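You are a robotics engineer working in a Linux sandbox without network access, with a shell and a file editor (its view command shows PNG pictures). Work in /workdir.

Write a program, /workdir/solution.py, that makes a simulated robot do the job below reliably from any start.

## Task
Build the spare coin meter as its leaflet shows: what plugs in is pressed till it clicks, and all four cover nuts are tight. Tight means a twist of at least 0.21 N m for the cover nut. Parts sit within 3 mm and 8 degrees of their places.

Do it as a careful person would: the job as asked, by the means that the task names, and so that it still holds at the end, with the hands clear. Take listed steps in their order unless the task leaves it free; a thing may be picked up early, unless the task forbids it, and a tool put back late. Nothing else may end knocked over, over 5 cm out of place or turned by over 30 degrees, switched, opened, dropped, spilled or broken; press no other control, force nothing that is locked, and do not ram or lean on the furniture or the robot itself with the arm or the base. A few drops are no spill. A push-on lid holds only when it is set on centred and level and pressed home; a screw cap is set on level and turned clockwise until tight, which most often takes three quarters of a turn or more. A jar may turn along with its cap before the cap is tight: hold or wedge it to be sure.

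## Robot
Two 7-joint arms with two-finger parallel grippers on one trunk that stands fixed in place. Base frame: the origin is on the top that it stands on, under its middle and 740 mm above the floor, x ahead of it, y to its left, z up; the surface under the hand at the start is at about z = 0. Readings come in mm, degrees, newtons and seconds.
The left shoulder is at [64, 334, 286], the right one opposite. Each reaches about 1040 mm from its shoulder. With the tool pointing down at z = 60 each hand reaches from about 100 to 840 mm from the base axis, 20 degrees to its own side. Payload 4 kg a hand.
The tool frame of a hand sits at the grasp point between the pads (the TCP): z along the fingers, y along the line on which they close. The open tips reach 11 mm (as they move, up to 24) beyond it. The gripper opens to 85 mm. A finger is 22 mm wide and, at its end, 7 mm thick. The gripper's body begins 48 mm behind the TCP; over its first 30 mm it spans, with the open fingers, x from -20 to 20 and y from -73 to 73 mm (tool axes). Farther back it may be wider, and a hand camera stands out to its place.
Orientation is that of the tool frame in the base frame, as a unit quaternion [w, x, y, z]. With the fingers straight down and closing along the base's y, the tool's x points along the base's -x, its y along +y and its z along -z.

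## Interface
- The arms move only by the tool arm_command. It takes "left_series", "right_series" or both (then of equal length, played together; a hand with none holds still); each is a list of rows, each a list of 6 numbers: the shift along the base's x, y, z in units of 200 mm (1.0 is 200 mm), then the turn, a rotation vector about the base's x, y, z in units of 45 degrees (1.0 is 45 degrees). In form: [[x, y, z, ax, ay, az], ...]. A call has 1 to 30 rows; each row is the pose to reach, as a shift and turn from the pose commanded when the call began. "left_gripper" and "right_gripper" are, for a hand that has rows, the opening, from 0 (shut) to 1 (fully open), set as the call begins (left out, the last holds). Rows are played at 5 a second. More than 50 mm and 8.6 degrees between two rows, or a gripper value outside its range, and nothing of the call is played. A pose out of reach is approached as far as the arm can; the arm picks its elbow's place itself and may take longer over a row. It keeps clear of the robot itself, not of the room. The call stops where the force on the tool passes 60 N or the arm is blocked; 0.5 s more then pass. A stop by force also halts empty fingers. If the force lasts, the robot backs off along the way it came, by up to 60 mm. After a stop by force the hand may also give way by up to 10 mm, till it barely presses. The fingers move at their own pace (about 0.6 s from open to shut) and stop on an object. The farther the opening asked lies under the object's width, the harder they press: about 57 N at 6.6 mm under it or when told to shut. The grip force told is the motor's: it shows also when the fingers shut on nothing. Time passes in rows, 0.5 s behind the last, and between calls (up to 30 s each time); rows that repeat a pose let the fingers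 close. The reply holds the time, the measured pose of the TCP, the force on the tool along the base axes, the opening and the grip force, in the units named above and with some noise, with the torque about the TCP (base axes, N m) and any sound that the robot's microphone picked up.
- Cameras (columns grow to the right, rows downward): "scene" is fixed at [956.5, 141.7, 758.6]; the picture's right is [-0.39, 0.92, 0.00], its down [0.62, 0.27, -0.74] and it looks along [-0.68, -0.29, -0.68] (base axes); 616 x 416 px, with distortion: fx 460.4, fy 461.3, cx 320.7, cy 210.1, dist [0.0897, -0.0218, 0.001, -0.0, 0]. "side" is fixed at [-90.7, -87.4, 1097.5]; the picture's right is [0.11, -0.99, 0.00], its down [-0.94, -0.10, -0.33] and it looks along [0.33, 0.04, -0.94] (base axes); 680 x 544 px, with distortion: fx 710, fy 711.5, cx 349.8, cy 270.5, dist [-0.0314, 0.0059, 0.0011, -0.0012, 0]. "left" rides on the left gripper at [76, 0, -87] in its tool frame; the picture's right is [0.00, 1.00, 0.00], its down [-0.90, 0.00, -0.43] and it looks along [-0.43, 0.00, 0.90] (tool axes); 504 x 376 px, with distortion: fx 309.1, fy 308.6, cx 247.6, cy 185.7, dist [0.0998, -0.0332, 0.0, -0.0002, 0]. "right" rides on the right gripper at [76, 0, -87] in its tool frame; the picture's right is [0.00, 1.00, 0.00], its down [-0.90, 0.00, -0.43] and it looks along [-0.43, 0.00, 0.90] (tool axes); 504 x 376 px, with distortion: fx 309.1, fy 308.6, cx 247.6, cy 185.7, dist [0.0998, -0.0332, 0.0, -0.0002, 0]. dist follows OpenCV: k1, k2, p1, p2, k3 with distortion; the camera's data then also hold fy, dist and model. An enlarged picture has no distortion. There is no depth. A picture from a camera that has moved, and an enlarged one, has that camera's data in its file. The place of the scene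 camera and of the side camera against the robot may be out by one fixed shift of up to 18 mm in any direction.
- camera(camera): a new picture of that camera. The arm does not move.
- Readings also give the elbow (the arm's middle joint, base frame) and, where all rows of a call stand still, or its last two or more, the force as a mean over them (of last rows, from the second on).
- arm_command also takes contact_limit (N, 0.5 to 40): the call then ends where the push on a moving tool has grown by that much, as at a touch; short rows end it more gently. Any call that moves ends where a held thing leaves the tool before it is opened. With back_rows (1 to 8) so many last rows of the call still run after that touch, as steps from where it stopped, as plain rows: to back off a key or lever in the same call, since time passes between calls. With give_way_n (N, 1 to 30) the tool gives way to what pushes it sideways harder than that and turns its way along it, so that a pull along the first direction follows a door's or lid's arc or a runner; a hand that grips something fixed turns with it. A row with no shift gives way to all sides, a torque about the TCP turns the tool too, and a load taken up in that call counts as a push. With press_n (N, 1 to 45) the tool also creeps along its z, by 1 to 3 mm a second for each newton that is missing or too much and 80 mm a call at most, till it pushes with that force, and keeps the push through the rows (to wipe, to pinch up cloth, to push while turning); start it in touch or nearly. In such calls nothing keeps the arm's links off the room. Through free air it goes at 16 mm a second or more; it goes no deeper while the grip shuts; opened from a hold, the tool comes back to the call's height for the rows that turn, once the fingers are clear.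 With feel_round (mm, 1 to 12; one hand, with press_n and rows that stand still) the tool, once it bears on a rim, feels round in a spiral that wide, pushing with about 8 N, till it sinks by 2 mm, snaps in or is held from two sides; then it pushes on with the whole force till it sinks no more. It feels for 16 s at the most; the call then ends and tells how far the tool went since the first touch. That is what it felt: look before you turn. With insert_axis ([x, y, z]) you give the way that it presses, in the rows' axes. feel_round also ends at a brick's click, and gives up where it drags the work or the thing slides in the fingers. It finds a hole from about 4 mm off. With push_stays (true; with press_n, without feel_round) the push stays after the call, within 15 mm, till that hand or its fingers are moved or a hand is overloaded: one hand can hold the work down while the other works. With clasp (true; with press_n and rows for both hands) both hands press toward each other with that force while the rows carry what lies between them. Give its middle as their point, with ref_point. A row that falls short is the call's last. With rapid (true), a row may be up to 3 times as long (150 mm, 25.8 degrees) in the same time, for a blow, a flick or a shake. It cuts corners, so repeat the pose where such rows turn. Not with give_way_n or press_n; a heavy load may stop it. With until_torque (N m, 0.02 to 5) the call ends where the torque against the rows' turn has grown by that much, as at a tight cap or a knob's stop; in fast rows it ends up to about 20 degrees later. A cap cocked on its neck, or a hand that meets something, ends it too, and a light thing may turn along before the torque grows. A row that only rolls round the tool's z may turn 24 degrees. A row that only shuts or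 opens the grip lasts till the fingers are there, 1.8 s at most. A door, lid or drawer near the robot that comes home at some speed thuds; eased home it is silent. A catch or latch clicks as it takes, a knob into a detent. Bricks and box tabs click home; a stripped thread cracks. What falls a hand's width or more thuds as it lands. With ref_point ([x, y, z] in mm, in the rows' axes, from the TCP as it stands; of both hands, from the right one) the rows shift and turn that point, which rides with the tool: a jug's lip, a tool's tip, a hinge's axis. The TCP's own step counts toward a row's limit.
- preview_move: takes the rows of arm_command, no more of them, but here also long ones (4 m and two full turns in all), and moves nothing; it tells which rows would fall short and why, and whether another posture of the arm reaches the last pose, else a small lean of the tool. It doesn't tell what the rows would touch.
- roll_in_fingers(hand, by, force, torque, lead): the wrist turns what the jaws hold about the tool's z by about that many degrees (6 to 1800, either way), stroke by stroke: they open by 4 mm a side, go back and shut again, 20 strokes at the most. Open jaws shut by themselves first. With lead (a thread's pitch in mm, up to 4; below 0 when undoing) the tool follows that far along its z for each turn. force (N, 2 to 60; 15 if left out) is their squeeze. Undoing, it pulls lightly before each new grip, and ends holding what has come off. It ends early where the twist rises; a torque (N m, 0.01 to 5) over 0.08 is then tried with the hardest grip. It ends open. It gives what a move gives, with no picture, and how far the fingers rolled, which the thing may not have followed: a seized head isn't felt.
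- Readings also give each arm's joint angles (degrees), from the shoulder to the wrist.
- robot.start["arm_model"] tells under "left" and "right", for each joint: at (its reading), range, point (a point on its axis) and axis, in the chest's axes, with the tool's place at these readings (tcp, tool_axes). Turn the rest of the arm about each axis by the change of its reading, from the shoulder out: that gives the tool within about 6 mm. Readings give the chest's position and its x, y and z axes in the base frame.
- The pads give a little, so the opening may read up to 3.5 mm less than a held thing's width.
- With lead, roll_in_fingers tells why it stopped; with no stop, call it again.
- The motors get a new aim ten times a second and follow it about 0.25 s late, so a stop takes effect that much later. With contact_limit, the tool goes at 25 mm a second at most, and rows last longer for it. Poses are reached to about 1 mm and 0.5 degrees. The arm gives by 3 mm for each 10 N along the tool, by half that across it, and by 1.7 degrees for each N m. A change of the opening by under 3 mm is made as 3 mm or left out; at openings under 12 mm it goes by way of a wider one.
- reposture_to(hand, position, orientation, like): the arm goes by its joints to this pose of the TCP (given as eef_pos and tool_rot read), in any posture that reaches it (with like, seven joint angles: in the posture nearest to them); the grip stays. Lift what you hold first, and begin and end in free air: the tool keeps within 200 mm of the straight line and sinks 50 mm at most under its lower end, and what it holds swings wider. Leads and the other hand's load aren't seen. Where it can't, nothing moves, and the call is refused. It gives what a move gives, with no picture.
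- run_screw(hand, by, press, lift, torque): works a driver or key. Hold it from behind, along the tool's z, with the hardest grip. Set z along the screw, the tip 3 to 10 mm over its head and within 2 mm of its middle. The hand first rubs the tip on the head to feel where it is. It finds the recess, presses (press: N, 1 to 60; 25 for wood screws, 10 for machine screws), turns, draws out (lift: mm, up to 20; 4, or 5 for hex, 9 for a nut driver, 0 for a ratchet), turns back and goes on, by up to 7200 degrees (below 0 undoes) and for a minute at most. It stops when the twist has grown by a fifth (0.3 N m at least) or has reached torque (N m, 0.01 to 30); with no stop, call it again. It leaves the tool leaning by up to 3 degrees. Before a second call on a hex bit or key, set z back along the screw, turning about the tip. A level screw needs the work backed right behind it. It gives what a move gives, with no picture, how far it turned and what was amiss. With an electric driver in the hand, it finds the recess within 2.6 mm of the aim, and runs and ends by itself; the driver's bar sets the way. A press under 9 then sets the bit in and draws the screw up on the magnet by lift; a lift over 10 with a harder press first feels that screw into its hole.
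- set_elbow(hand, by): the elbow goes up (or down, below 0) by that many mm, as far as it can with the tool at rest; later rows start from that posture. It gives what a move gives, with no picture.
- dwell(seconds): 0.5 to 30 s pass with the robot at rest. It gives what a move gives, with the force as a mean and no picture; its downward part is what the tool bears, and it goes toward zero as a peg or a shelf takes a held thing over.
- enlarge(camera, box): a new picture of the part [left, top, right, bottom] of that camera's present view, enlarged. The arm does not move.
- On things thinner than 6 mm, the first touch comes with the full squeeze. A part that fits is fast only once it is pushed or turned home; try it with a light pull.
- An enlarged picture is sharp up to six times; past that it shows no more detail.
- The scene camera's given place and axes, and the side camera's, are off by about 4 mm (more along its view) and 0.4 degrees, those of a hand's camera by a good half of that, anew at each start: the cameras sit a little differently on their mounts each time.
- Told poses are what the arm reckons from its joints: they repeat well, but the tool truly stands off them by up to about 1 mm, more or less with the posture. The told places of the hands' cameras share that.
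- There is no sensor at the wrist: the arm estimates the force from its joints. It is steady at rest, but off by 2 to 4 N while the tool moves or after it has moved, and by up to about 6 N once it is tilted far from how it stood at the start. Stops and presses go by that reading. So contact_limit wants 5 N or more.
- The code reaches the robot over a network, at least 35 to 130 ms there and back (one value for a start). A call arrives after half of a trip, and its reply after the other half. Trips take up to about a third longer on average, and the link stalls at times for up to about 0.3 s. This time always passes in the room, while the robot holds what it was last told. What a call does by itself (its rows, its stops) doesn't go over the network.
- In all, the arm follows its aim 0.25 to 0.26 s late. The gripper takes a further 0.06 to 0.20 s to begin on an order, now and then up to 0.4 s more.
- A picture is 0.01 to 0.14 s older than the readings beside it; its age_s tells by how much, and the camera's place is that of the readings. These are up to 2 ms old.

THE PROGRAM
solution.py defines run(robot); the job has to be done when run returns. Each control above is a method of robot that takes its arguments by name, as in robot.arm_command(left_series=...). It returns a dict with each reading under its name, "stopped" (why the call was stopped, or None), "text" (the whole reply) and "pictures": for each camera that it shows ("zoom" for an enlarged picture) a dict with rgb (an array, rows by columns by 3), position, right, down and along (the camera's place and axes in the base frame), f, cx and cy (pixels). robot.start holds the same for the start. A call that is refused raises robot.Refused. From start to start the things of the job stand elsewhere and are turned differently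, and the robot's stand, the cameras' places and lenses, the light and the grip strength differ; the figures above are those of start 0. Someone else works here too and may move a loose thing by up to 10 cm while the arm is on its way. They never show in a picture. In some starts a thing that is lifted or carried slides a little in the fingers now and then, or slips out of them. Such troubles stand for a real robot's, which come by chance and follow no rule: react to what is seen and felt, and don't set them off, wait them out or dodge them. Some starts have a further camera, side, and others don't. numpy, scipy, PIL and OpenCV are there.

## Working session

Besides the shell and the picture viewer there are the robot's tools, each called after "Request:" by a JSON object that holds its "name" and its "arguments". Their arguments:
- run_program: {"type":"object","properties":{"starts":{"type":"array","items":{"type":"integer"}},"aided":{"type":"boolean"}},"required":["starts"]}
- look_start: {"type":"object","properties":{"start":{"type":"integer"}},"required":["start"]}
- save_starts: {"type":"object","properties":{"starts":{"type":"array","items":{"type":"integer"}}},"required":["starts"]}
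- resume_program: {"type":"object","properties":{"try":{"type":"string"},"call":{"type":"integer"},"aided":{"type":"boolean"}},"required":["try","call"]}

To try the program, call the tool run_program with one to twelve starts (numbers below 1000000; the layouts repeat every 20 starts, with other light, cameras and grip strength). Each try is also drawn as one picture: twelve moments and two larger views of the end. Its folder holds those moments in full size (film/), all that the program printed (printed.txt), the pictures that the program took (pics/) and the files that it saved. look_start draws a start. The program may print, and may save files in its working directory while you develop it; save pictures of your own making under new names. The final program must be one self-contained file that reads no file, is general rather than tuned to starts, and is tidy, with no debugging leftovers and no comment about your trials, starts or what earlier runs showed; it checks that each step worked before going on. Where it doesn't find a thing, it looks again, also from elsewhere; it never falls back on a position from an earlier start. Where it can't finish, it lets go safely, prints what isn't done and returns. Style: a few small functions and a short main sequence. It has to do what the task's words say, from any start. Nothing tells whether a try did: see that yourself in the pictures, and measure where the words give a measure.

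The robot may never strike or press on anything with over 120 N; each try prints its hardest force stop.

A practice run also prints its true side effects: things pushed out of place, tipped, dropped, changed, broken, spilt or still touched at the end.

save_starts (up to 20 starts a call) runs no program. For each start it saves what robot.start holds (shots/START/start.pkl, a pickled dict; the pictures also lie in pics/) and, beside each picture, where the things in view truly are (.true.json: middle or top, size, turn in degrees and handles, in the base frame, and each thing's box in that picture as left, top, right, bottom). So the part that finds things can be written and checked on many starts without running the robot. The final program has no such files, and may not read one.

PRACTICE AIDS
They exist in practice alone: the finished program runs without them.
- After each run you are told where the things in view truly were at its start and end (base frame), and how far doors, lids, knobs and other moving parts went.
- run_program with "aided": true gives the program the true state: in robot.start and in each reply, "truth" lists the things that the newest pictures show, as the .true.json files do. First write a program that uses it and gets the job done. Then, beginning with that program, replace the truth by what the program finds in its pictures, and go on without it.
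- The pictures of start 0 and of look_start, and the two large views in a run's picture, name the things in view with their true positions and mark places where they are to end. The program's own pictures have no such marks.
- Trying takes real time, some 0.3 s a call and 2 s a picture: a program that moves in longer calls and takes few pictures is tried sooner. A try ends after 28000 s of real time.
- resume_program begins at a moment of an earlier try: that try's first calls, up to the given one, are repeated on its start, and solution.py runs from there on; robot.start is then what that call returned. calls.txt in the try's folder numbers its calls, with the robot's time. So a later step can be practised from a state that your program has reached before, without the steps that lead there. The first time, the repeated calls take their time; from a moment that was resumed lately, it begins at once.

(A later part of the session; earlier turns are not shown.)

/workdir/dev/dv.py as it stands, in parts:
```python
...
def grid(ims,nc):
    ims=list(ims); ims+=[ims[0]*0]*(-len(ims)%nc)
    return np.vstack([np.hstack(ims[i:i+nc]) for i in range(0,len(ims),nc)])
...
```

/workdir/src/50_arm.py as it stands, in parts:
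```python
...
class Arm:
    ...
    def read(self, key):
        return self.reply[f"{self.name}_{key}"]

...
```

```bash
cd /workdir && cat src/40_vision.py src/50_arm.py
```

```text
# ---------------------------------------------------------------- seeing

class View:
    """An undistorted picture, its camera's pose, and what of the hand stands in front of it."""

    def __init__(self, picture, mount, blind):
        self.told = np.eye(4)
        self.told[:3] = np.transpose([picture[k] for k in ("right", "down", "along", "position")])
        self.pose, self.blind = self.told @ mount, blind
        self.f, self.centre = picture["f"], np.array([picture["cx"], picture["cy"]])
        self.rgb = picture["rgb"]
        self.size = np.array(self.rgb.shape[1::-1])
        fine, broad = (cv2.GaussianBlur(self.rgb.astype(np.float32), (0, 0), blur) for blur in (0.9, 5))
        self.slopes = [cv2.Sobel(fine, -1, *order, scale=1 / 8) / (broad + 25) for order in ((1, 0), (0, 1))]

    @property
    def eye(self):
        return self.pose[:3, 3]

    def project(self, points):
        """Pixels of the points, and the pixels per mm there."""
        p = (points - self.eye) @ self.pose[:3, :3]
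        scale = self.f / np.maximum(p[..., 2], 1)
        return p[..., :2] * scale[..., None] + self.centre, scale

    def sees(self, points, others):
        pixels = self.project(points)[0]
        seen = ((pixels > 3) & (pixels < self.size - 4)).all(1)
        if seen.any():
            seen[seen] = ~(self.blind + others).hides(points[seen], self.eye)
        return seen

    def match(self, points, tangents, reach):
        """For each point of an edge: the picture's edge nearby, as a direction, a distance along it and a weight."""
        pixels, scale = self.project(points)
        along = unit(self.project(points + tangents)[0] - pixels)
        across = along[:, ::-1] * (1, -1)
        span = int(reach * scale.mean() + 2.5)
        steps = np.arange(-span, span + 1)
        grid = (pixels[:, None] + steps[:, None] * across[:, None]).astype(np.float32)
        gx, gy = (cv2.remap(g, grid, None, cv2.INTER_LINEAR) for g in self.slopes)
        crossing, running = (np.linalg.norm(gx * d[:, :1, None] + gy * d[:, 1:, None], axis=2) for d in (across, along))
        before, here, after = crossing[:, :-2], crossing[:, 1:-1], crossing[:, 2:]
        strength = np.maximum(here - 2.5 * running[:, 1:-1], 0) * (here >= before) * (here > after)
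        offset = (steps[1:-1] + 0.5 * (after - before) / np.maximum(2 * here - before - after, 1e-6) * (strength > 0))
        offset = offset / scale[:, None]
        weight = strength ** 2 / (strength ** 2 + 0.015 ** 2)
        best = np.argmax(weight * strength ** 0.15 * np.exp(-2 * (offset / (reach + 1 / scale.mean())) ** 2), 1)
        rows = np.arange(len(points))
        direction = unit(np.cross(tangents, points - self.eye))
        direction *= np.sign(((direction @ self.pose[:3, :2]) * across).sum(1, keepdims=True))
        return direction, offset[rows, best], weight[rows, best]

    def edge_maps(self, pixel, slack):
        """How clearly an edge runs within the slack of each place, for 12 directions, in pixels of the given size."""
        gx, gy = self.slopes
        xx, xy, yy = ((a * b).sum(2) for a, b in ((gx, gx), (gx, gy), (gy, gy)))
        maps = []
        for a in np.radians(np.arange(12) * 15):
            running = xx * np.cos(a) ** 2 + xy * np.sin(2 * a) + yy * np.sin(a) ** 2
            strength = np.maximum(np.sqrt(np.abs(xx + yy - running)) - 2.5 * np.sqrt(np.abs(running)), 0)
            clear = cv2.blur((strength ** 2 / (strength ** 2 + 0.015 ** 2)).astype(np.float32), (2, 2))
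            clear = cv2.GaussianBlur(cv2.dilate(clear, disc(slack * pixel)), (0, 0), 0.6 * slack * pixel)
            maps.append(cv2.resize(clear, None, fx=1 / pixel, fy=1 / pixel, interpolation=cv2.INTER_AREA))
        return np.array(maps)


def disc(radius):
    return cv2.getStructuringElement(cv2.MORPH_ELLIPSE, (2 * round(radius) + 1,) * 2)


def visible_edges(shape, T, view, others):
    """The shape cut down to the edges that this view can show."""
    placed = shape.moved(T)
    points, tangents, keep = placed.outline(view.eye)
    keep[keep] = view.sees(points, placed + others) & (angle(tangents, points - view.eye) % 165 > 15)
    return Shape(edges=shape.edges[keep], kinds=shape.kinds[keep])


def edge_equations(edges, T, view, reach):
    """Weighted equations for the small move of the shape (turn about its origin, shift) that the view asks for."""
    points, tangents, _ = edges.moved(T).outline(view.eye)
    if len(points) == 0:
        return np.zeros((0, 6)), np.zeros(0), np.zeros(0)
    direction, offset, weight = view.match(points, tangents, reach)
    tolerance = max(0.4 * reach, 0.8 / view.project(T[:3, 3])[1])
    weight = weight / (1 + (offset / tolerance) ** 4)
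    return np.hstack([np.cross(points - T[:3, 3], direction) * np.pi / 180, direction]), offset, weight


def nudge(T, step):
    return at(turn(step[:3]) @ T, T[:3, 3] + step[3:])


def fit(shape, T, views, others=Shape(), reaches=(4, 2.5, 1.5, 0.8), stiffness=np.zeros((6, 6))):
    """Moves the shape onto the edges in the views. Gives its pose, the share of its edges found, and their number."""
    moved = np.zeros(6)
    for reach in reaches:
        seen = [visible_edges(shape, T, view, others) for view in views]
        for _ in range(3):
            J, offset, weight = map(np.concatenate, zip(*(edge_equations(e, T, v, reach) for e, v in zip(seen, views))))
            step = np.linalg.solve((J.T * weight) @ J + stiffness + 0.2 * np.eye(6), J.T @ (weight * offset) - stiffness @ moved)
            T, moved = nudge(T, step), moved + step
    return T, weight.sum() / (len(weight) + 10), len(weight)


def calibrate(shape, T, views):
    """How the camera really sits on its mount, from views of one shape from several sides."""
    mount, moved = inverse(views[0].told) @ views[0].pose, np.zeros(12)
    stiffness = np.diag([0.0] * 6 + [30.0] * 3 + [0.3] * 3)
    for reach in (6, 6, 4, 4, 3, 2, 2, 1.5, 1.5, 1, 1, 1):
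        rows = []
        for view in views:
            J, offset, weight = edge_equations(visible_edges(shape, T, view, Shape()), T, view, reach)
            about_eye = J[:, :3] + np.cross(T[:3, 3] - view.eye, J[:, 3:]) * np.pi / 180
            rows.append((np.hstack([J, -about_eye @ view.pose[:3, :3], -J[:, 3:] @ view.pose[:3, :3]]), offset, weight))
        J, offset, weight = map(np.concatenate, zip(*rows))
        step = np.linalg.solve((J.T * weight) @ J + stiffness + 0.2 * np.eye(12), J.T @ (weight * offset) - stiffness @ moved)
        T, mount, moved = nudge(T, step[:6]), mount @ nudge(np.eye(4), step[6:]), moved + step
        for view in views:
            view.pose = view.told @ mount
    return T, mount


def sphere(count):
    """Directions spread evenly over a sphere."""
    z = 1 - (2 * np.arange(count) + 1) / count
    a = np.arange(count) * np.pi * (3 - 5 ** 0.5)
    return np.stack([np.sqrt(1 - z * z) * np.cos(a), np.sqrt(1 - z * z) * np.sin(a), z], 1)


SIGHTS = sphere(250)


@functools.cache
def aspects(shape):
    """A thinned copy of the shape's edges, and which of them show from each direction."""
    every = 1 + len(shape.edges) // 400
    pick = (shape.kinds[:, 1] > 0) | (np.arange(len(shape.edges)) % every == 0)
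    thin = Shape(shape.frames, shape.sizes, shape.edges[pick], shape.kinds[pick])
    shown = []
    for sight in SIGHTS:
        points, _, keep = thin.outline(300 * sight)
        keep[keep] = ~thin.hides(points, 300 * sight) & (np.random.default_rng(0).random(len(points)) < np.where(thin.kinds[keep, 1] > 0, 1 / every, 2))
        shown.append((points[keep[thin.outline(300 * sight)[2]]], thin.edges[keep, 1]))
    return shown


def search(shape, turns, middle, span, views, cell=1.5, count=8):
    """The likeliest poses of the shape, among these orientations and the places within the span of the middle."""
    steps = [np.arange(-s, s + 0.1, cell) for s in span]
    moves = np.stack(np.meshgrid(*steps), -1).reshape(-1, 3)
    tables = []
    for view in views:
        centre, scale = view.project(middle)
        pixel = scale * cell
        lookup = np.rint((view.project(middle + moves)[0] - centre) / pixel).astype(int)
        wide = np.abs(lookup).max()
        maps = np.pad(view.edge_maps(pixel, 0.5) - 0.45, ((0, 0), (wide, wide), (wide, wide)))
        windows = np.lib.stride_tricks.sliding_window_view((maps * 100).astype(np.int16), (2 * wide + 1,) * 2, (1, 2))
        tables.append((view, pixel, windows, (lookup + wide) @ (1, 2 * wide + 1)))
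    found = []
    for R in turns:
        T, score = at(R, middle), 0
        for view, pixel, windows, lookup in tables:
            points, tangents = aspects(shape)[np.argmax(SIGHTS @ carry(inverse(T), view.eye))]
            pixels = view.project(carry(T, points))[0]
            way = np.rint(heading((view.project(carry(T, points + tangents))[0] - pixels).T) / 15).astype(int) % 12
            u, v = np.clip(np.rint((pixels + 0.5) / pixel - 0.5), 0, np.array(windows.shape[2:0:-1]) - 1).astype(int).T
            score = score + windows[way, v, u].sum(0, dtype=np.int16).ravel()[lookup].astype(int)
        lowest = carry(T, shape.edges[:, 0])[:, 2].min()
        score = np.where(lowest + moves[:, 2] > -4, score, -10 ** 6)
        found.append((score.max(), shift(*moves[score.argmax()]) @ T))
    best = []
    for _, T in sorted(found, key=lambda pair: -pair[0]):
        if len(best) < count and all(mismatch(T, other)[0] > 5 or mismatch(T, other)[1] > 22 for other in best):
            best.append(T)
    return best


# ---------------------------------------------------------------- the arms

DOWN = turn(X, 180)                                              # tool pointing down, its camera on the +x side
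CAMERA = shift(76, 0, -86) @ turn(Y, -25.52) @ turn(Z, 90)       # a hand camera in its tool's frame
WRIST = 310                                                      # from the wrist's centre to the TCP
OPEN = 85


def tip_depth(width):
    """How far the finger tips reach beyond the TCP."""
    return np.sqrt(57.15 ** 2 - (width / 2 - 4.9) ** 2) - 32.3


@functools.cache
def hand_shape(width, camera=True):
    tip = tip_depth(width)
    parts = [block(22, 7, tip - 37.5, tip, y=side * (width / 2 + 3.5), step=3) for side in (-1, 1)]
    parts += [block(15, 7, tip - 45, tip - 6.5, y=side * (width / 2 + 10.5), step=4) for side in (-1, 1)]
    parts += [block(32, width + 70, tip - 56, tip - 42, step=8), block(39, 0.6 * width + 104, tip - 72, tip - 56, step=8),
              block(40, 0.3 * width + 128, -100, tip - 72, step=10), rod(80, -160, -98, step=10),
              rod(94, -WRIST, -160, step=20), block(26, 40, -123, -83, x=-42, step=8)]
    if camera:
        parts += [block(38, 26, -26, 1, step=8).moved(CAMERA), block(36, 16, -128, -105, x=55, step=8)]
    return union(parts)


def rows_to(start, poses):
    """The rows of arm_command that lead through these poses."""
    rows, last = [], np.zeros(3)
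    for T in poses:
        v = rotation_vector(T @ inverse(start))
        last = min((v + k * 360 * unit(v) for k in (-1, 0, 1)), key=lambda w: np.linalg.norm(w - last))
        rows.append([*((T[:3, 3] - start[:3, 3]) / 200).tolist(), *(last / 45).tolist()])
    return rows


def straight(A, B, step=45.0):
    """Poses along the straight way from A to B."""
    distance, degrees = mismatch(A, B)
    count = int(max(distance / step, degrees / 8)) + 1
    v = rotation_vector(B @ inverse(A))
    return [at(turn(v, k / count) @ A, A[:3, 3] + (B[:3, 3] - A[:3, 3]) * k / count) for k in range(1, count + 1)]


class Arm:
    def __init__(self, robot, name):
        self.robot, self.name, self.reply = robot, name, robot.start
        self.side = 1 if name == "left" else -1
        self.shoulder = np.array([60.0, 330 * self.side, 286])
        self.mount = np.eye(4)

    def read(self, key):
        return self.reply[f"{self.name}_{key}"]

    @property
    def tool(self):
        T = shift(*self.read("eef_pos"))
        T[:3, :3] = Rotation.from_quat(np.roll(self.read("tool_rot"), -1)).as_matrix()
        return T

    def posture(self, T):
        """A tool pose as the wrist's bearing and radius, the TCP's height, two leans and the twist."""
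        wrist = carry(T, -WRIST * Z) - self.shoulder
        local = turn(Z, -heading(wrist)) @ T
        lean = swing(-Z, local[:3, 2])
        twist = heading((inverse(lean @ DOWN) @ local)[:3, 0])
        return np.array([heading(wrist), np.hypot(*wrist[:2]), T[2, 3], *rotation_vector(lean)[:2], twist])

    def pose(self, bearing, radius, height, lean_x=0, lean_y=0, twist=0):
        T = turn(Z, bearing) @ turn([lean_x, lean_y, 0]) @ DOWN @ turn(Z, twist)
        x, y, _ = self.shoulder + radius * turn(Z, bearing)[:3, 0] + WRIST * T[:3, 2]
        return shift(x, y, height) @ T

    def reaches(self, T):
        bearing, radius, *_, twist = self.posture(T)
        stretch = np.linalg.norm(carry(T, -WRIST * Z) - self.shoulder)
        return 250 < stretch < 722 and radius > 150 and abs(twist) < 160 and -165 < bearing * self.side < 120

    def route(self, T, start=None):
        """Poses that swing the arm round its shoulder to T, without winding the wrist through its end stop."""
        a, b = self.posture(self.tool if start is None else start), self.posture(T)
        if start is None:
            joints = self.read("joint angles")
            wound = (joints[4] + joints[6]) * self.side
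            a[5] = wound + wrap(a[5] - wound)
        for count in itertools.count(1):
            poses = [self.pose(*(a + (b - a) * k / count)) for k in range(count + 1)]
            if all(distance < 47 and degrees < 8.2 for distance, degrees in map(mismatch, poses, poses[1:])):
                return poses[1:]

    def play(self, poses, width=None, **options):
        """Moves through the poses. Gives the reason if the move was stopped."""
        if width is not None:
            options[f"{self.name}_gripper"] = float(width) / OPEN
        for first in range(0, len(poses), 30):
            rows = rows_to(self.tool, poses[first:first + 30])
            self.reply = self.robot.arm_command(**{f"{self.name}_series": rows}, **options)
            if self.reply["stopped"]:
                return self.reply["stopped"]

    def viewpoint(self, target, bearing, slant, distance):
        """The easiest tool pose that has the camera there, seen from the target, and the target in its picture."""
        outward = turn(Z, heading(target - self.shoulder))
        sight = -(outward @ turn(Z, bearing) @ turn(Y, slant))[:3, 2]
        camera = outward @ DOWN @ CAMERA
        seen = sight @ camera[:3, :3]
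        camera = swing(camera[:3, :3] @ np.append(np.clip(seen[:2] / seen[2], (-0.25, -0.25), (0.25, -0.05)), 1), sight) @ camera
        return at(camera, target - distance * sight) @ inverse(CAMERA)

    def picture(self, target=None, size=None):
        """A view from where the hand is: all of it, or enlarged to show so many mm round the target."""
        lens = self.robot.start["pictures"][self.name]
        full = np.array(lens["rgb"].shape[1::-1])
        low, high = full * 0, full
        if target is not None:
            p = carry(inverse(self.tool @ CAMERA @ self.mount), target)
            bend = 1 + lens["dist"][0] * (p[:2] @ p[:2]) / p[2] ** 2
            half = np.clip(size / 2 * lens["f"] / p[2] / full[1], 1 / 12, 1 / 2) * full
            middle = np.clip(p[:2] / p[2] * lens["f"] * bend + (lens["cx"], lens["cy"]), half, full - half)
            low, high = middle - half, middle + half
        reply = self.robot.enlarge(camera=self.name, box=[round(v) for v in (*low, *high)])
        return View(reply["pictures"]["zoom"], self.mount, hand_shape(round(self.read("width")), False).moved(self.tool))
```

```bash
cd /workdir && cat dev/e_data.py dev/dv.py dev/g5m.py dev/g2m.py dev/bundle.py dev/mont.py; python3 dev/tab.py | head -60; cat runs/010_start2/printed.txt | head -30
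```

```text
import pickle, time
def run(robot):
    t0 = time.time()
    L, R = Arm(robot, 'left'), Arm(robot, 'right')
    out = {'truth': list(robot.start['truth'])}
    def snap(arm, key, *a):
        v = arm.picture(*a)
        out.setdefault(key, []).append(dict(rgb=v.rgb, f=v.f, cx=v.centre[0], cy=v.centre[1], right=v.told[:3,0], down=v.told[:3,1], along=v.told[:3,2], position=v.told[:3,3], tool=arm.tool, width=arm.read('width'), hand=arm.name))
    def go(arm, T):
        s = arm.play(arm.route(T) + [T])
        d, g = mismatch(arm.tool, T)
        if s or d > 3 or g > 1.5: print('short', arm.name, s, round(d), round(g), arm.posture(T).round(), arm.read('joint angles'))
    def survey(arm):
        for bearing, radius in ((-50, 420), (-20, 400), (10, 380), (55, 200), (0, 170), (-60, 200), (-125, 170)):
            target = arm.shoulder * (1, 1, 0) + radius * turn(Z, bearing * arm.side)[:3, 0]
            T = arm.viewpoint(target, 0, 0 if radius > 300 else 25, 400)
            go(arm, T)
            snap(arm, 'survey' + arm.name)
        go(arm, arm.pose(0, 330, 250))
        for side in (-1, 1): snap(arm, 'finger' + arm.name, carry(arm.tool, np.array([0, side * 46, -5.])), 50)
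    def parts(arm, names):
        for t in out['truth']:
            if t['name'] not in names: continue
            P = np.array(t['centre']); n = 0
            for az, off in ((-100, 28), (0, 35), (100, 28), (50, 42), (-50, 42), (0, 48)):
                for dist in range(220, 330, 20):
                    T = arm.viewpoint(P, az, off, dist)
                    if T[2, 3] > 110 and arm.reaches(T):
                        go(arm, T); snap(arm, (t['name'], *t['centre']), P, 150 if t['name'] == 'token box' else 90); n += 1
                        break
                if n == 3: break
            T = arm.tool
            go(arm, shift(z=40) @ T)
    go(L, L.pose(60, 330, 300))
    survey(R)
    parts(R, ('coin chute', 'token box', 'relay', 'timer module', 'display module', 'meter fuse', 'coin sensor', 'start button cap', 'coin mouthpiece'))
    go(R, R.pose(-60, 330, 300))
    survey(L)
    parts(L, ('cover nut',))
    pickle.dump(out, open('data.pkl', 'wb'))
    print('real', time.time() - t0)
import sys,glob,pickle,time
for f in sorted(glob.glob('/workdir/src/*.py')):
    exec(compile(open(f).read(),f,'exec'))
np.set_printoptions(precision=2,suppress=True,linewidth=160)
def draw(view,shape,T,others=None,sc=1,col=(255,0,255),im=None):
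    if im is None: im=cv2.resize((255*(view.rgb[:,:,::-1]/255.)**0.7).astype('u1'),None,fx=sc,fy=sc,interpolation=cv2.INTER_CUBIC)
    e=visible_edges(shape,T,view,others or Shape())
    p,t,_=e.moved(T).outline(view.eye)
    for u in view.project(p)[0]:
        u=(u+.5)*sc-.5
        cv2.circle(im,(int(round(u[0]*8)),int(round(u[1]*8))),8,col,-1,cv2.LINE_AA,3)
    return im
def grid(ims,nc):
    ims=list(ims); ims+=[ims[0]*0]*(-len(ims)%nc)
    return np.vstack([np.hstack(ims[i:i+nc]) for i in range(0,len(ims),nc)])
def rect(view,T,z,xr,yr,s,g=10):
    U,V=np.meshgrid(np.arange(xr[0],xr[1],1/s),np.arange(yr[1],yr[0],-1/s))
    px=view.project(carry(T,np.stack([U,V,U*0+z],-1)))[0].astype('f4')
    im=cv2.remap(view.rgb,px,None,cv2.INTER_CUBIC)
    im=(255*(im/255.)**0.7).astype('u1')[:,:,::-1].copy()
    ov=im.copy()
    for u in range(int(np.ceil(xr[0]/g)*g),int(xr[1]),g): cv2.line(ov,(int((u-xr[0])*s),0),(int((u-xr[0])*s),5000),(0,255,255),1)
    for v in range(int(np.ceil(yr[0]/g)*g),int(yr[1]),g): cv2.line(ov,(0,int((yr[1]-v)*s)),(5000,int((yr[1]-v)*s)),(0,255,255),1)
    im=cv2.addWeighted(im,.75,ov,.25,0)
    for u in range(int(np.ceil(xr[0]/g/2)*g*2),int(xr[1]),2*g): cv2.putText(im,str(u),(int((u-xr[0])*s),12),0,.4,(0,0,255))
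    for v in range(int(np.ceil(yr[0]/g/2)*g*2),int(yr[1]),2*g): cv2.putText(im,str(v),(0,int((yr[1]-v)*s)),0,.4,(0,0,255))
    return im
exec(open('/workdir/dev/bundle.py').read())
mounts=pickle.load(open('dev/g4.pkl','rb'))[1]
def module(a,b,h,body0,pa,pb,c,ch,la,lb,f,top=0):
    return (block(a,b,body0,h-top,fillet=f)+loft((pa-2*c,pb-2*c,0),(pa,pb,ch),(pa,pb,body0))+(loft((la,lb,h)) if not top else block(la,lb,h-top,h))).moved(shift(z=-h/2))
MODELS=dict(
 relay=('relay',lambda p:module(p.a,p.b,p.h,p.b0,p.pa,p.pb,p.c,p.ch,p.la,p.lb,1.5),dict(a=24,b=30,h=30,b0=7,pa=18,pb=24,c=2,ch=2.5,la=19,lb=25)),
 timer=('timer module',lambda p:module(p.a,p.b,p.h,p.b0,p.pa,p.pb,p.c,p.ch,p.la,p.lb,1.5),dict(a=32,b=22,h=30,b0=7,pa=26,pb=16,c=2,ch=2.5,la=27,lb=17)),
 display=('display module',lambda p:module(p.a,p.b,p.h,p.b0,p.pa,p.pb,p.c,p.ch,p.la,p.lb,1.2),dict(a=52,b=22,h=30,b0=7,pa=44,pb=14,c=2,ch=2.5,la=46,lb=16)),
 sensor=('coin sensor',lambda p:module(p.a,p.b,p.h,p.b0,p.pa,p.pb,p.c,p.ch,p.la,p.lb,1.2,p.top),dict(a=28,b=16,h=28,b0=8,pa=20,pb=10,c=2,ch=2.5,la=22,lb=4,top=1.5)),
 fuse=('meter fuse',lambda p:(rod(p.a,p.b0,p.h,fillet=1)+loft((p.pa-2*p.c,0),(p.pa,p.ch),(p.pa,p.b0))).moved(shift(z=-p.h/2)),dict(a=18,h=27,b0=7,pa=12,c=2,ch=2.5)),
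 chute=('coin chute',lambda p:(loft((p.a-2*p.c,p.b-2*p.c,0),(p.a,p.b,p.ch),(p.a,p.b,p.h1))+loft((p.la,p.lb,p.h1),(p.la,p.lb,p.h),(p.ia,p.ib,p.h),(p.ja,p.jb,p.jh))).moved(shift(z=-19)),dict(a=40,b=24,c=1.5,ch=2,h1=35,h=38,la=38,lb=18,ia=34,ib=14,ja=30,jb=8,jh=35)),
 mouth=('coin mouthpiece',lambda p:(loft((p.a,p.b,p.b0),(p.a,p.b,p.h),(p.ia,p.ib,p.h),(p.ja,p.jb,p.jh))+block(p.pa,p.pb,0,p.b0)).moved(shift(z=-8.5)),dict(a=48,b=22,b0=8,h=17,ia=36,ib=10,ja=30,jb=4,jh=14,pa=37,pb=13)),
 cap=('start button cap',lambda p:rod(p.a,-p.h/2,p.h/2,fillet=1.5),dict(a=24,h=15)),
 nut=('cover nut',lambda p:loft((p.a,-p.h/2),(p.a,p.h/2),(p.i,p.h/2),(p.j,p.h/2-1)),dict(a=27,h=14,i=8,j=6)),
 token=('token box',lambda p:(frame(p.a,p.b,p.w,0,p.h)+block(p.d,p.b-2*p.w,3,p.h)+block(p.a-2,p.b-2,0,3)).moved(shift(z=-p.h/2)),dict(a=110,b=40,h=40,w=3,d=6)),
)
def turns_for(ups,step=10):
    return [turn(Z,a)@(swing(u,Z) if u[2]>-.999 else turn(X,180)) for u in ups for a in range(0,360,step)]
ALL=turns_for([X,Y,Z,-Z]+[u for u in sphere(130) if u[1]>0])
def VV(s,name):
    key={'cover nut':'nutleft'}.get(name,name+'right'); vs=V(s,key); m=f'{s}'+('l' if 'nut' in key else 'r')
    for v in vs: v.pose=v.told@mounts[m]
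    return vs,m
exec(open('/workdir/dev/bundle.py').read())
P=dict(h=53,w=3,fl=3,px=87,py=98,pd=18,ph=53,sd=6,ox=68,oy0=6,oy1=92,od=9,oh=14,nd=4.5,nh=22,
 cx=-50,cy=-32,ca=48,cb=32,cw=3,ch=11,sx=22,sy=-31,sa=30,sb=20,sw=4,sh=11,ty=-82,ta=118,tb=48,tw=3,th=11,
 bt=2,hx=68,hy=43,hd=6,rx=-50,ry=-18,ra=27,rb=33,rw=3.5,rh=10,tx=50,tyy=-18,taa=35,tbb=25,dy=33,da=52,db=23,fx=-50,fy=28,fd=21,fi=14,
 xy=-17,xa=30,xb=26,xh=28,ya=16,yb=30,yh=30,mx=50,my=32,md=11,mh=43,m2=6,
 ct=3,kx=87,ky=98,kd=7,wy=84,wa=47,wb=17,bx=50,by=83,bd=14,lx=-50,ly=-28,la=38,lb=14,ga=56,gb=12,gy=2)
def case(p):
    s=loft((200,220,0),(200,220,p.h),(200-2*p.w,220-2*p.w,p.h),(200-2*p.w,220-2*p.w,p.fl),step=5)
    for a,b in itertools.product((-1,1),repeat=2):
        s+=rod(p.pd,p.fl,p.ph,x=a*p.px,y=b*p.py,step=3)+rod(p.sd,p.ph,67,x=a*p.px,y=b*p.py,step=3)
        y=p.oy0 if b<0 else p.oy1
        s+=rod(p.od,p.fl,p.oh,x=a*p.ox,y=y)
        if (a,b)!=(1,1): s+=rod(p.nd,p.oh,p.nh,x=a*p.ox,y=y)
    return s+frame(p.ca,p.cb,p.cw,p.fl,p.ch,x=p.cx,y=p.cy,step=3)+frame(p.sa,p.sb,p.sw,p.fl,p.sh,x=p.sx,y=p.sy,step=3)+frame(p.ta,p.tb,p.tw,p.fl,p.th,y=p.ty,step=3)
def board(p):
    s=block(150,100,0,p.bt,step=3)
    for a,b in ((-1,-1),(1,-1),(-1,1)): s+=loft((p.hd,p.bt),x=a*p.hx,y=b*p.hy)
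    s+=frame(p.ra,p.rb,p.rw,p.bt,p.rh,x=p.rx,y=p.ry)+frame(p.taa,p.tbb,p.rw,p.bt,p.rh,x=p.tx,y=p.tyy)+frame(p.da,p.db,p.rw,p.bt,p.rh,y=p.dy)
    s+=loft((p.fd,p.bt),(p.fd,p.rh),(p.fi,p.rh),(p.fi,p.bt),x=p.fx,y=p.fy)
    s+=block(p.xa,p.xb,p.bt,p.xh,y=p.xy)+block(p.ya,p.yb,p.bt,p.yh,y=p.xy,fillet=1.5)
    return s+rod(p.md,p.bt,p.mh,x=p.mx,y=p.my)+rod(p.m2,p.mh,51,x=p.mx,y=p.my)
def cover(p):
    s=block(200,220,0,p.ct,step=5)
    for a,b in itertools.product((-1,1),repeat=2): s+=loft((p.kd,p.ct),x=a*p.kx,y=b*p.ky)
    return s+loft((p.wa,p.wb,p.ct),y=p.wy)+loft((p.bd,p.ct),x=p.bx,y=p.by)+loft((p.la,p.lb,p.ct),x=p.lx,y=p.ly)+block(p.ga,p.gb,p.ct,22,y=p.gy,fillet=1.5)
exec(open('/workdir/dev/dv.py').read())
from types import SimpleNamespace as NS
import functools
loft=functools.lru_cache(5000)(loft)
def bundle(items, P, free, mounts, reaches=(4,4,3,2,2,1.5,1,1,.7,.7), free_mount=False, vs=0.5):
    """items: list of dict(fn, T, views, mount key, stiff(6))"""
    P=dict(P); free=list(free); P0=dict(P)
    mk=sorted(mounts)
    nv=sum(len(it['views']) for it in items)
    n=len(free)+6*len(items)+6*len(mk)+3*nv
    prior=np.zeros(n); prior[:len(free)]=0.02
    o=len(free)
    for it in items: prior[o:o+6]=it.get('stiff',0); o+=6
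    for k in mk: prior[o:o+6]=[30]*3+[.3]*3 if free_mount else 1e7; o+=6
    prior[o:]=10/vs**2
    x=np.zeros(n)
    for reach in reaches:
        cache={}
        H=np.diag(prior+0.05); g=-prior*x; vi=0; stats=[]
        for ii,it in enumerate(items):
            fn=it['fn']
            if fn not in cache:
                s0=fn(NS(**P)); ds=[]
                for k in free:
                    for eps in (1e-3,-1e-3):
                        s1=fn(NS(**{**P,k:P[k]+eps}))
                        if len(s1.edges)==len(s0.edges): ds.append((s1.edges[:,0]-s0.edges[:,0])/eps); break
                    else: ds.append(s0.edges[:,0]*0)
                cache[fn]=s0,np.array(ds).reshape(len(free),len(s0.edges),3)
            s0,ds=cache[fn]; T=it['T']; ws=[]
            for v in it['views']:
                ov=len(free)+6*len(items)+6*len(mk)+3*vi; vi+=1
                v.pose=shift(*x[ov:ov+3])@v.told@mounts[it['m']]
                pl=s0.moved(T); p,t,keep=pl.outline(v.eye)
                ok=v.sees(p,pl+it.get('others',Shape()))&(angle(t,p-v.eye)%165>15); keep[keep]=ok
                if not keep.any(): continue
                e=Shape(edges=s0.edges[keep],kinds=s0.kinds[keep])
                J,off,w=edge_equations(e,T,v,reach); ws.append(w)
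                A=np.zeros((len(w),n))
                A[:,:len(free)]=np.einsum('knj,nj->nk',ds[:,keep],J[:,3:]@T[:3,:3])
                A[:,len(free)+6*ii:len(free)+6*ii+6]=J
                om=len(free)+6*len(items)+6*mk.index(it['m'])
                ae=J[:,:3]+np.cross(T[:3,3]-v.eye,J[:,3:])*np.pi/180
                A[:,om:om+6]=np.hstack([-ae@v.pose[:3,:3],-J[:,3:]@v.pose[:3,:3]])
                A[:,ov:ov+3]=-J[:,3:]
                H+=(A.T*w)@A; g+=A.T@(w*off)
            it['score']=np.concatenate(ws).mean(); it['shape']=s0
        d=np.linalg.solve(H,g); x+=d
        for i,k in enumerate(free): P[k]+=d[i]
        o=len(free)
        for it in items: it['T']=nudge(it['T'],d[o:o+6]); o+=6
        for k in mk: mounts[k]=mounts[k]@nudge(np.eye(4),d[o:o+6]); o+=6
    sd=np.sqrt(np.diag(np.linalg.inv(H)))*0.3
    print(', '.join(f'{k}={P[k]:.2f}'+('?' if sd[i]>0.15 else '') for i,k in enumerate(free)))
    for it in items: print(it['fn'].__name__,it['T'][:3,3],rotation_vector(it['T']),round(it['score'],2))
    if free_mount:
        for k in mk: print(k,mounts[k][:3,3],rotation_vector(mounts[k]))
    print('view shifts rms',x[o:].reshape(-1,3).std(0))
    return P
O={s:pickle.load(open(f'/workdir/runs/009_start{s}/geo.pkl','rb')) for s in (2,3)}
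def V(s,k): return [View(p,np.eye(4),Shape()) for p in O[s].get(k,[])]
def TR(s,name):
    t=[t for t in O[s]['truth'] if t['name']==name][0]; return t
def frame(a,b,w,z0,z1,**k): return loft((a,b,z0),(a,b,z1),(a-2*w,b-2*w,z1),(a-2*w,b-2*w,z0),**k)
import sys,cv2,numpy as np
out=sys.argv[1]; nc=int(sys.argv[2]); sc=float(sys.argv[3]); fs=sys.argv[4:]
ims=[cv2.imread(f) for f in fs]
h=max(i.shape[0] for i in ims); w=max(i.shape[1] for i in ims)
nr=(len(ims)+nc-1)//nc
M=np.zeros((nr*h,nc*w,3),np.uint8)
for k,i in enumerate(ims):
    M[k//nc*h:k//nc*h+i.shape[0],k%nc*w:k%nc*w+i.shape[1]]=i
M=cv2.resize(M,None,fx=sc,fy=sc,interpolation=cv2.INTER_AREA if sc<1 else cv2.INTER_CUBIC)
cv2.imwrite(out,M)
== start 0 ['scene', 'right', 'left', 'side'] [376.5, -16.8, 256.5] [443.8, -557.4, 336.1] [-0.1, -0.0, 285.7] [1.0, 0.0, 0.0]
   circuit board      [411.0, -228.0, 43.0] [150.0, 100.0, 51.0] -90.0 0 [17.0, 68.0] 
   coin chute         [362.0, -335.0, 28.0] [40.0, 24.0, 38.0] 13.0 0 [9.0, 47.0] 
   coin mouthpiece    [155.0, -347.0, 16.0] [48.0, 22.0, 17.0] -36.0 30 [-4.0, 37.0] 
   coin sensor        [376.0, -372.0, 17.0] [28.0, 16.0, 28.0] 1.0 90 [9.0, 25.0] 
   cover nut          [-4.0, 250.0, 7.0] [28.0, 27.0, 14.0] -128.0 0 [0.0, 14.0] 
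   cover nut          [72.0, 230.0, 7.0] [28.0, 27.0, 14.0] 3.0 0 [0.0, 14.0] 
   cover nut          [183.0, 216.0, 16.0] [28.0, 27.0, 14.0] -137.0 0 [9.0, 23.0] 
   cover nut          [208.0, 154.0, 16.0] [28.0, 27.0, 14.0] -136.0 0 [9.0, 23.0] 
   display module     [218.0, -399.0, 20.0] [52.0, 22.0, 30.0] -170.0 90 [9.0, 31.0] 
   meter cover        [353.0, 260.0, 32.0] [200.0, 220.0, 22.0] -90.0 0 [21.0, 43.0] 
   meter fuse         [253.0, -129.0, 9.0] [18.0, 18.0, 27.0] 72.0 90 [-3.0, 21.0] 
   relay              [239.0, -198.0, 21.0] [24.0, 30.0, 30.0] -23.0 90 [9.0, 33.0] 
   spare meter case   [308.0, 1.0, 34.0] [200.0, 220.0, 67.0] -89.0 0 [0.0, 67.0] 
   start button cap   [112.0, -196.0, 8.0] [24.0, 24.0, 15.0] -55.0 0 [0.0, 15.0] 
   timer module       [486.0, -339.0, 14.0] [32.0, 22.0, 30.0] -104.0 58 [-3.0, 31.0] 
   token box          [312.0, -208.0, 29.0] [110.0, 40.0, 40.0] -90.0 0 [9.0, 49.0] 
== start 1 ['scene', 'right', 'left', 'side'] [444.4, 118.3, 262.1] [409.6, -208.5, 357.6] [-0.1, -0.0, 285.9] [1.0, 0.0004, 0.0]
   circuit board      [399.0, -126.0, 43.0] [150.0, 100.0, 51.0] -90.0 0 [17.0, 68.0] 
   coin chute         [417.0, -260.0, 28.0] [40.0, 24.0, 38.0] -94.0 0 [9.0, 47.0] 
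   coin mouthpiece    [173.0, -167.0, 18.0] [48.0, 22.0, 17.0] 83.0 0 [9.0, 26.0] 
   coin sensor        [300.0, -212.0, 23.0] [28.0, 16.0, 28.0] -90.0 0 [9.0, 38.0] 
   cover nut          [39.0, 411.0, 7.0] [28.0, 27.0, 14.0] 64.0 0 [0.0, 14.0] 
   cover nut          [193.0, 270.0, 16.0] [28.0, 27.0, 14.0] -90.0 0 [9.0, 23.0] 
   cover nut          [208.0, 384.0, 16.0] [28.0, 27.0, 14.0] -103.0 0 [9.0, 23.0] 
   cover nut          [212.0, 320.0, 16.0] [28.0, 27.0, 14.0] 177.0 0 [9.0, 23.0] 
   display module     [161.0, -277.0, 20.0] [52.0, 22.0, 30.0] -136.0 90 [9.0, 31.0] 
   meter cover        [353.0, 360.0, 32.0] [200.0, 220.0, 22.0] -90.0 0 [21.0, 43.0] 
   meter fuse         [345.0, -262.0, 18.0] [18.0, 18.0, 27.0] -46.0 90 [9.0, 27.0] 
   relay              [235.0, -73.0, 24.0] [24.0, 30.0, 30.0] -90.0 0 [9.0, 39.0] 
   spare meter case   [315.0, 107.0, 34.0] [200.0, 220.0, 67.0] -92.0 0 [0.0, 67.0] 
   start button cap   [115.0, -110.0, 8.0] [24.0, 24.0, 15.0] 69.0 0 [0.0, 15.0] 
   timer module       [235.0, -143.0, 24.0] [32.0, 22.0, 30.0] -90.0 0 [9.0, 39.0] 
   token box          [300.0, -106.0, 29.0] [110.0, 40.0, 40.0] -90.0 0 [9.0, 49.0] 
== start 2 ['scene', 'right', 'left', 'side'] [452.1, 82.9, 280.2] [493.5, -228.9, 314.4] [0.1, 0.1, 285.8] [1.0, 0.0004, 0.0]
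   circuit board      [461.0, -178.0, 43.0] [150.0, 100.0, 51.0] -90.0 0 [17.0, 68.0] 
   coin chute         [530.0, -290.0, 25.0] [40.0, 24.0, 38.0] 42.0 22 [-1.0, 52.0] 
   coin mouthpiece    [263.0, -258.0, 18.0] [48.0, 22.0, 17.0] 151.0 0 [9.0, 26.0] 
   coin sensor        [285.0, -146.0, 17.0] [28.0, 16.0, 28.0] -90.0 90 [9.0, 25.0] 
   cover nut          [117.0, 426.0, 7.0] [28.0, 27.0, 14.0] -140.0 0 [0.0, 14.0] 
   cover nut          [214.0, 285.0, 16.0] [28.0, 27.0, 14.0] 90.0 0 [9.0, 23.0] 
   cover nut          [294.0, 463.0, 7.0] [28.0, 27.0, 14.0] 35.0 0 [0.0, 14.0] 
   cover nut          [301.0, 180.0, 9.0] [28.0, 27.0, 14.0] 170.0 18 [-3.0, 21.0] 
   display module     [191.0, -334.0, 16.0] [52.0, 22.0, 30.0] -126.0 90 [0.0, 32.0] 
   meter cover        [403.0, 310.0, 32.0] [200.0, 220.0, 22.0] -90.0 0 [21.0, 43.0] 
   meter fuse         [480.0, -73.0, 9.0] [18.0, 18.0, 27.0] -83.0 90 [0.0, 18.0] 
   relay              [290.0, -205.0, 21.0] [24.0, 30.0, 30.0] 78.0 90 [9.0, 33.0] 
   spare meter case   [335.0, 50.0, 34.0] [200.0, 220.0, 67.0] -90.0 0 [0.0, 67.0] 
   start button cap   [153.0, -138.0, 8.0] [24.0, 24.0, 15.0] 33.0 0 [0.0, 15.0] 
   timer module       [279.0, -64.0, 15.0] [32.0, 22.0, 30.0] -177.0 180 [0.0, 30.0] 
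   token box          [362.0, -158.0, 29.0] [110.0, 40.0, 40.0] -90.0 0 [9.0, 49.0] 
== start 3 ['scene', 'right', 'left', 'side'] [540.8, 260.9, 250.5] [435.9, -144.6, 300.4] [0.1, 0.1, 285.7] [1.0, 0.0004, 0.0]
   circuit board      [461.0, -78.0, 43.0] [150.0, 100.0, 51.0] -90.0 0 [17.0, 68.0] 
   coin chute         [553.0, -205.0, 12.0] [40.0, 24.0, 38.0] -53.0 90 [0.0, 24.0] 
   coin mouthpiece    [214.0, -228.0, 18.0] [48.0, 22.0, 17.0] 99.0 0 [9.0, 26.0] 
   coin sensor        [468.0, -192.0, 17.0] [28.0, 16.0, 28.0] 24.0 90 [9.0, 25.0] 
   cover nut          [110.0, 402.0, 7.0] [28.0, 27.0, 14.0] 14.0 0 [0.0, 14.0] 
   cover nut          [201.0, 331.0, 11.0] [28.0, 27.0, 14.0] 39.0 39 [-7.0, 28.0] 
   cover nut          [232.0, 390.0, 16.0] [28.0, 27.0, 14.0] -172.0 0 [9.0, 23.0] 
   cover nut          [285.0, 558.0, 7.0] [28.0, 27.0, 14.0] 123.0 0 [0.0, 14.0] 
short right None 99 21 [125. 272. 280.  -0.   2.   0.] [30.8, 1.2, -71.8, 111.6, 1.1, 70.7, 0.6]
short left None 99 22 [-125.  272.  280.   -0.    2.   -0.] [51.4, -0.2, -51.0, 112.0, 0.1, 70.6, 0.7]
short left None 3 3 [-45. 183. 173.  12.  16. -98.] [-7.0, -3.0, -42.2, 141.3, 11.0, 55.8, -94.5]
real 179.64199876785278Traceback (most recent call last):
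  File "/workdir/dev/tab.py", line 10, in <module>
    t=th[k]; print('  ',t['name'].ljust(18),t['centre'],t['size'],t['yaw'],t['tilt'],t['foot_top_z'],{a:b for a,b in t.items() if a not in('name','centre','size','yaw','tilt','foot_top_z','box')} or '')
             ~~~~~^^^^^^^^^^^^^^^^^^^^^^^^^^^^^^^^^^^^^^^^^^^^^^^^^^^^^^^^^^^^^^^^^^^^^^^^^^^^^^^^^^^^^^^^^^^^^^^^^^^^^^^^^^^^^^^^^^^^^^^^^^^^^^^^^^^^^^^^^^^^^^^^^^^^^^^^^^^^^^^^^^^^^^^^^^^^^^^^^^^^^^^^
BrokenPipeError: [Errno 32] Broken pipe
```

View /workdir/start0/pics/000_scene.png

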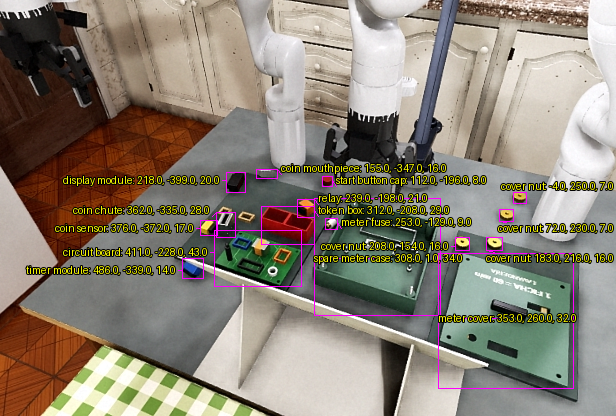

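```bash
cd /workdir && cat > dev/showdata.py <<'E'
exec(open('/workdir/dev/dv.py').read())
d=pickle.load(open(sys.argv[1]+'/data.pkl','rb'))
ims=[]
for k in sys.argv[3:]:
    for kk in d:
        if kk==k or (isinstance(kk,tuple) and kk[0].endswith(k)):
            ims+=[p['rgb'][:,:,::-1] for p in d[kk]]
cv2.imwrite('dev/m.png',grid(ims,int(sys.argv[2])))
E
python3 dev/showdata.py runs/010_start3 3 surveyright fingerright
```

```text
(no output)
```

View /workdir/dev/m.png

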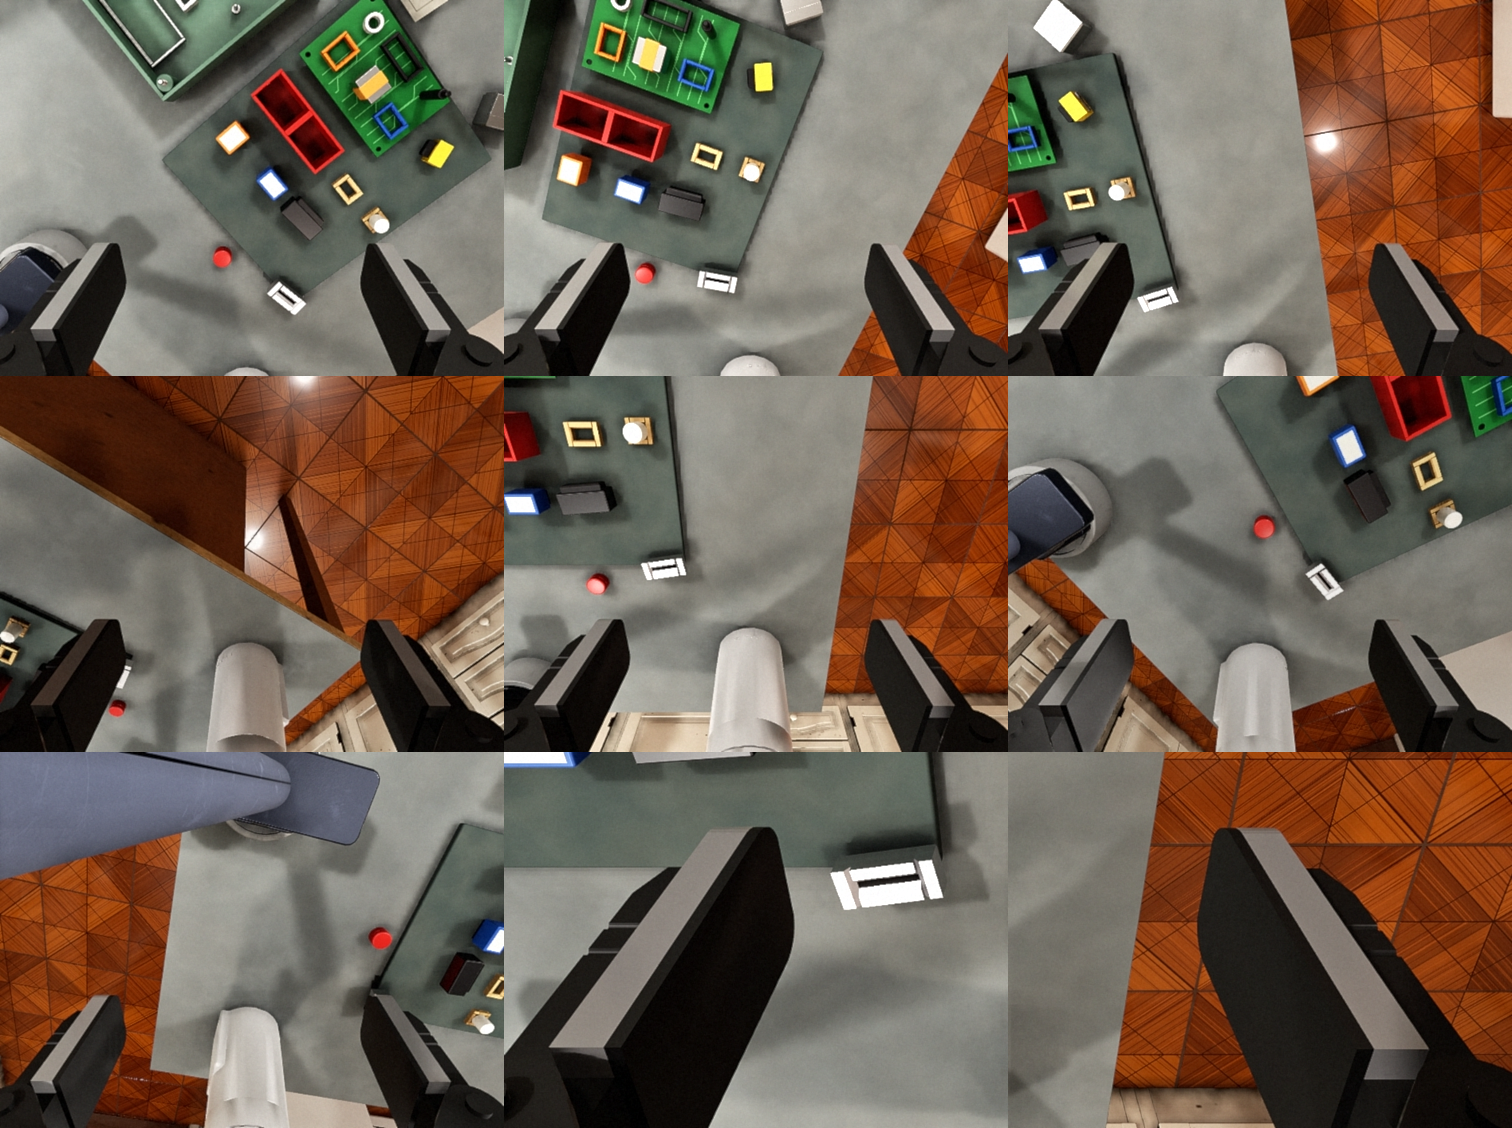

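```bash
cd /workdir && python3 dev/showdata.py runs/010_start3 3 nut && cp dev/m.png dev/m2.png && python3 - <<'E'
exec(open('/workdir/dev/dv.py').read())
ims=[]
for r in ('010_start2','010_start3'):
    d=pickle.load(open(f'runs/{r}/data.pkl','rb'))
    for k in ('chute','mouthpiece'):
        for kk in d:
            if isinstance(kk,tuple) and kk[0].endswith(k): ims+=[p['rgb'][:,:,::-1] for p in d[kk]]
cv2.imwrite('dev/m.png',grid(ims,3))
E
```

```text
(no output)
```

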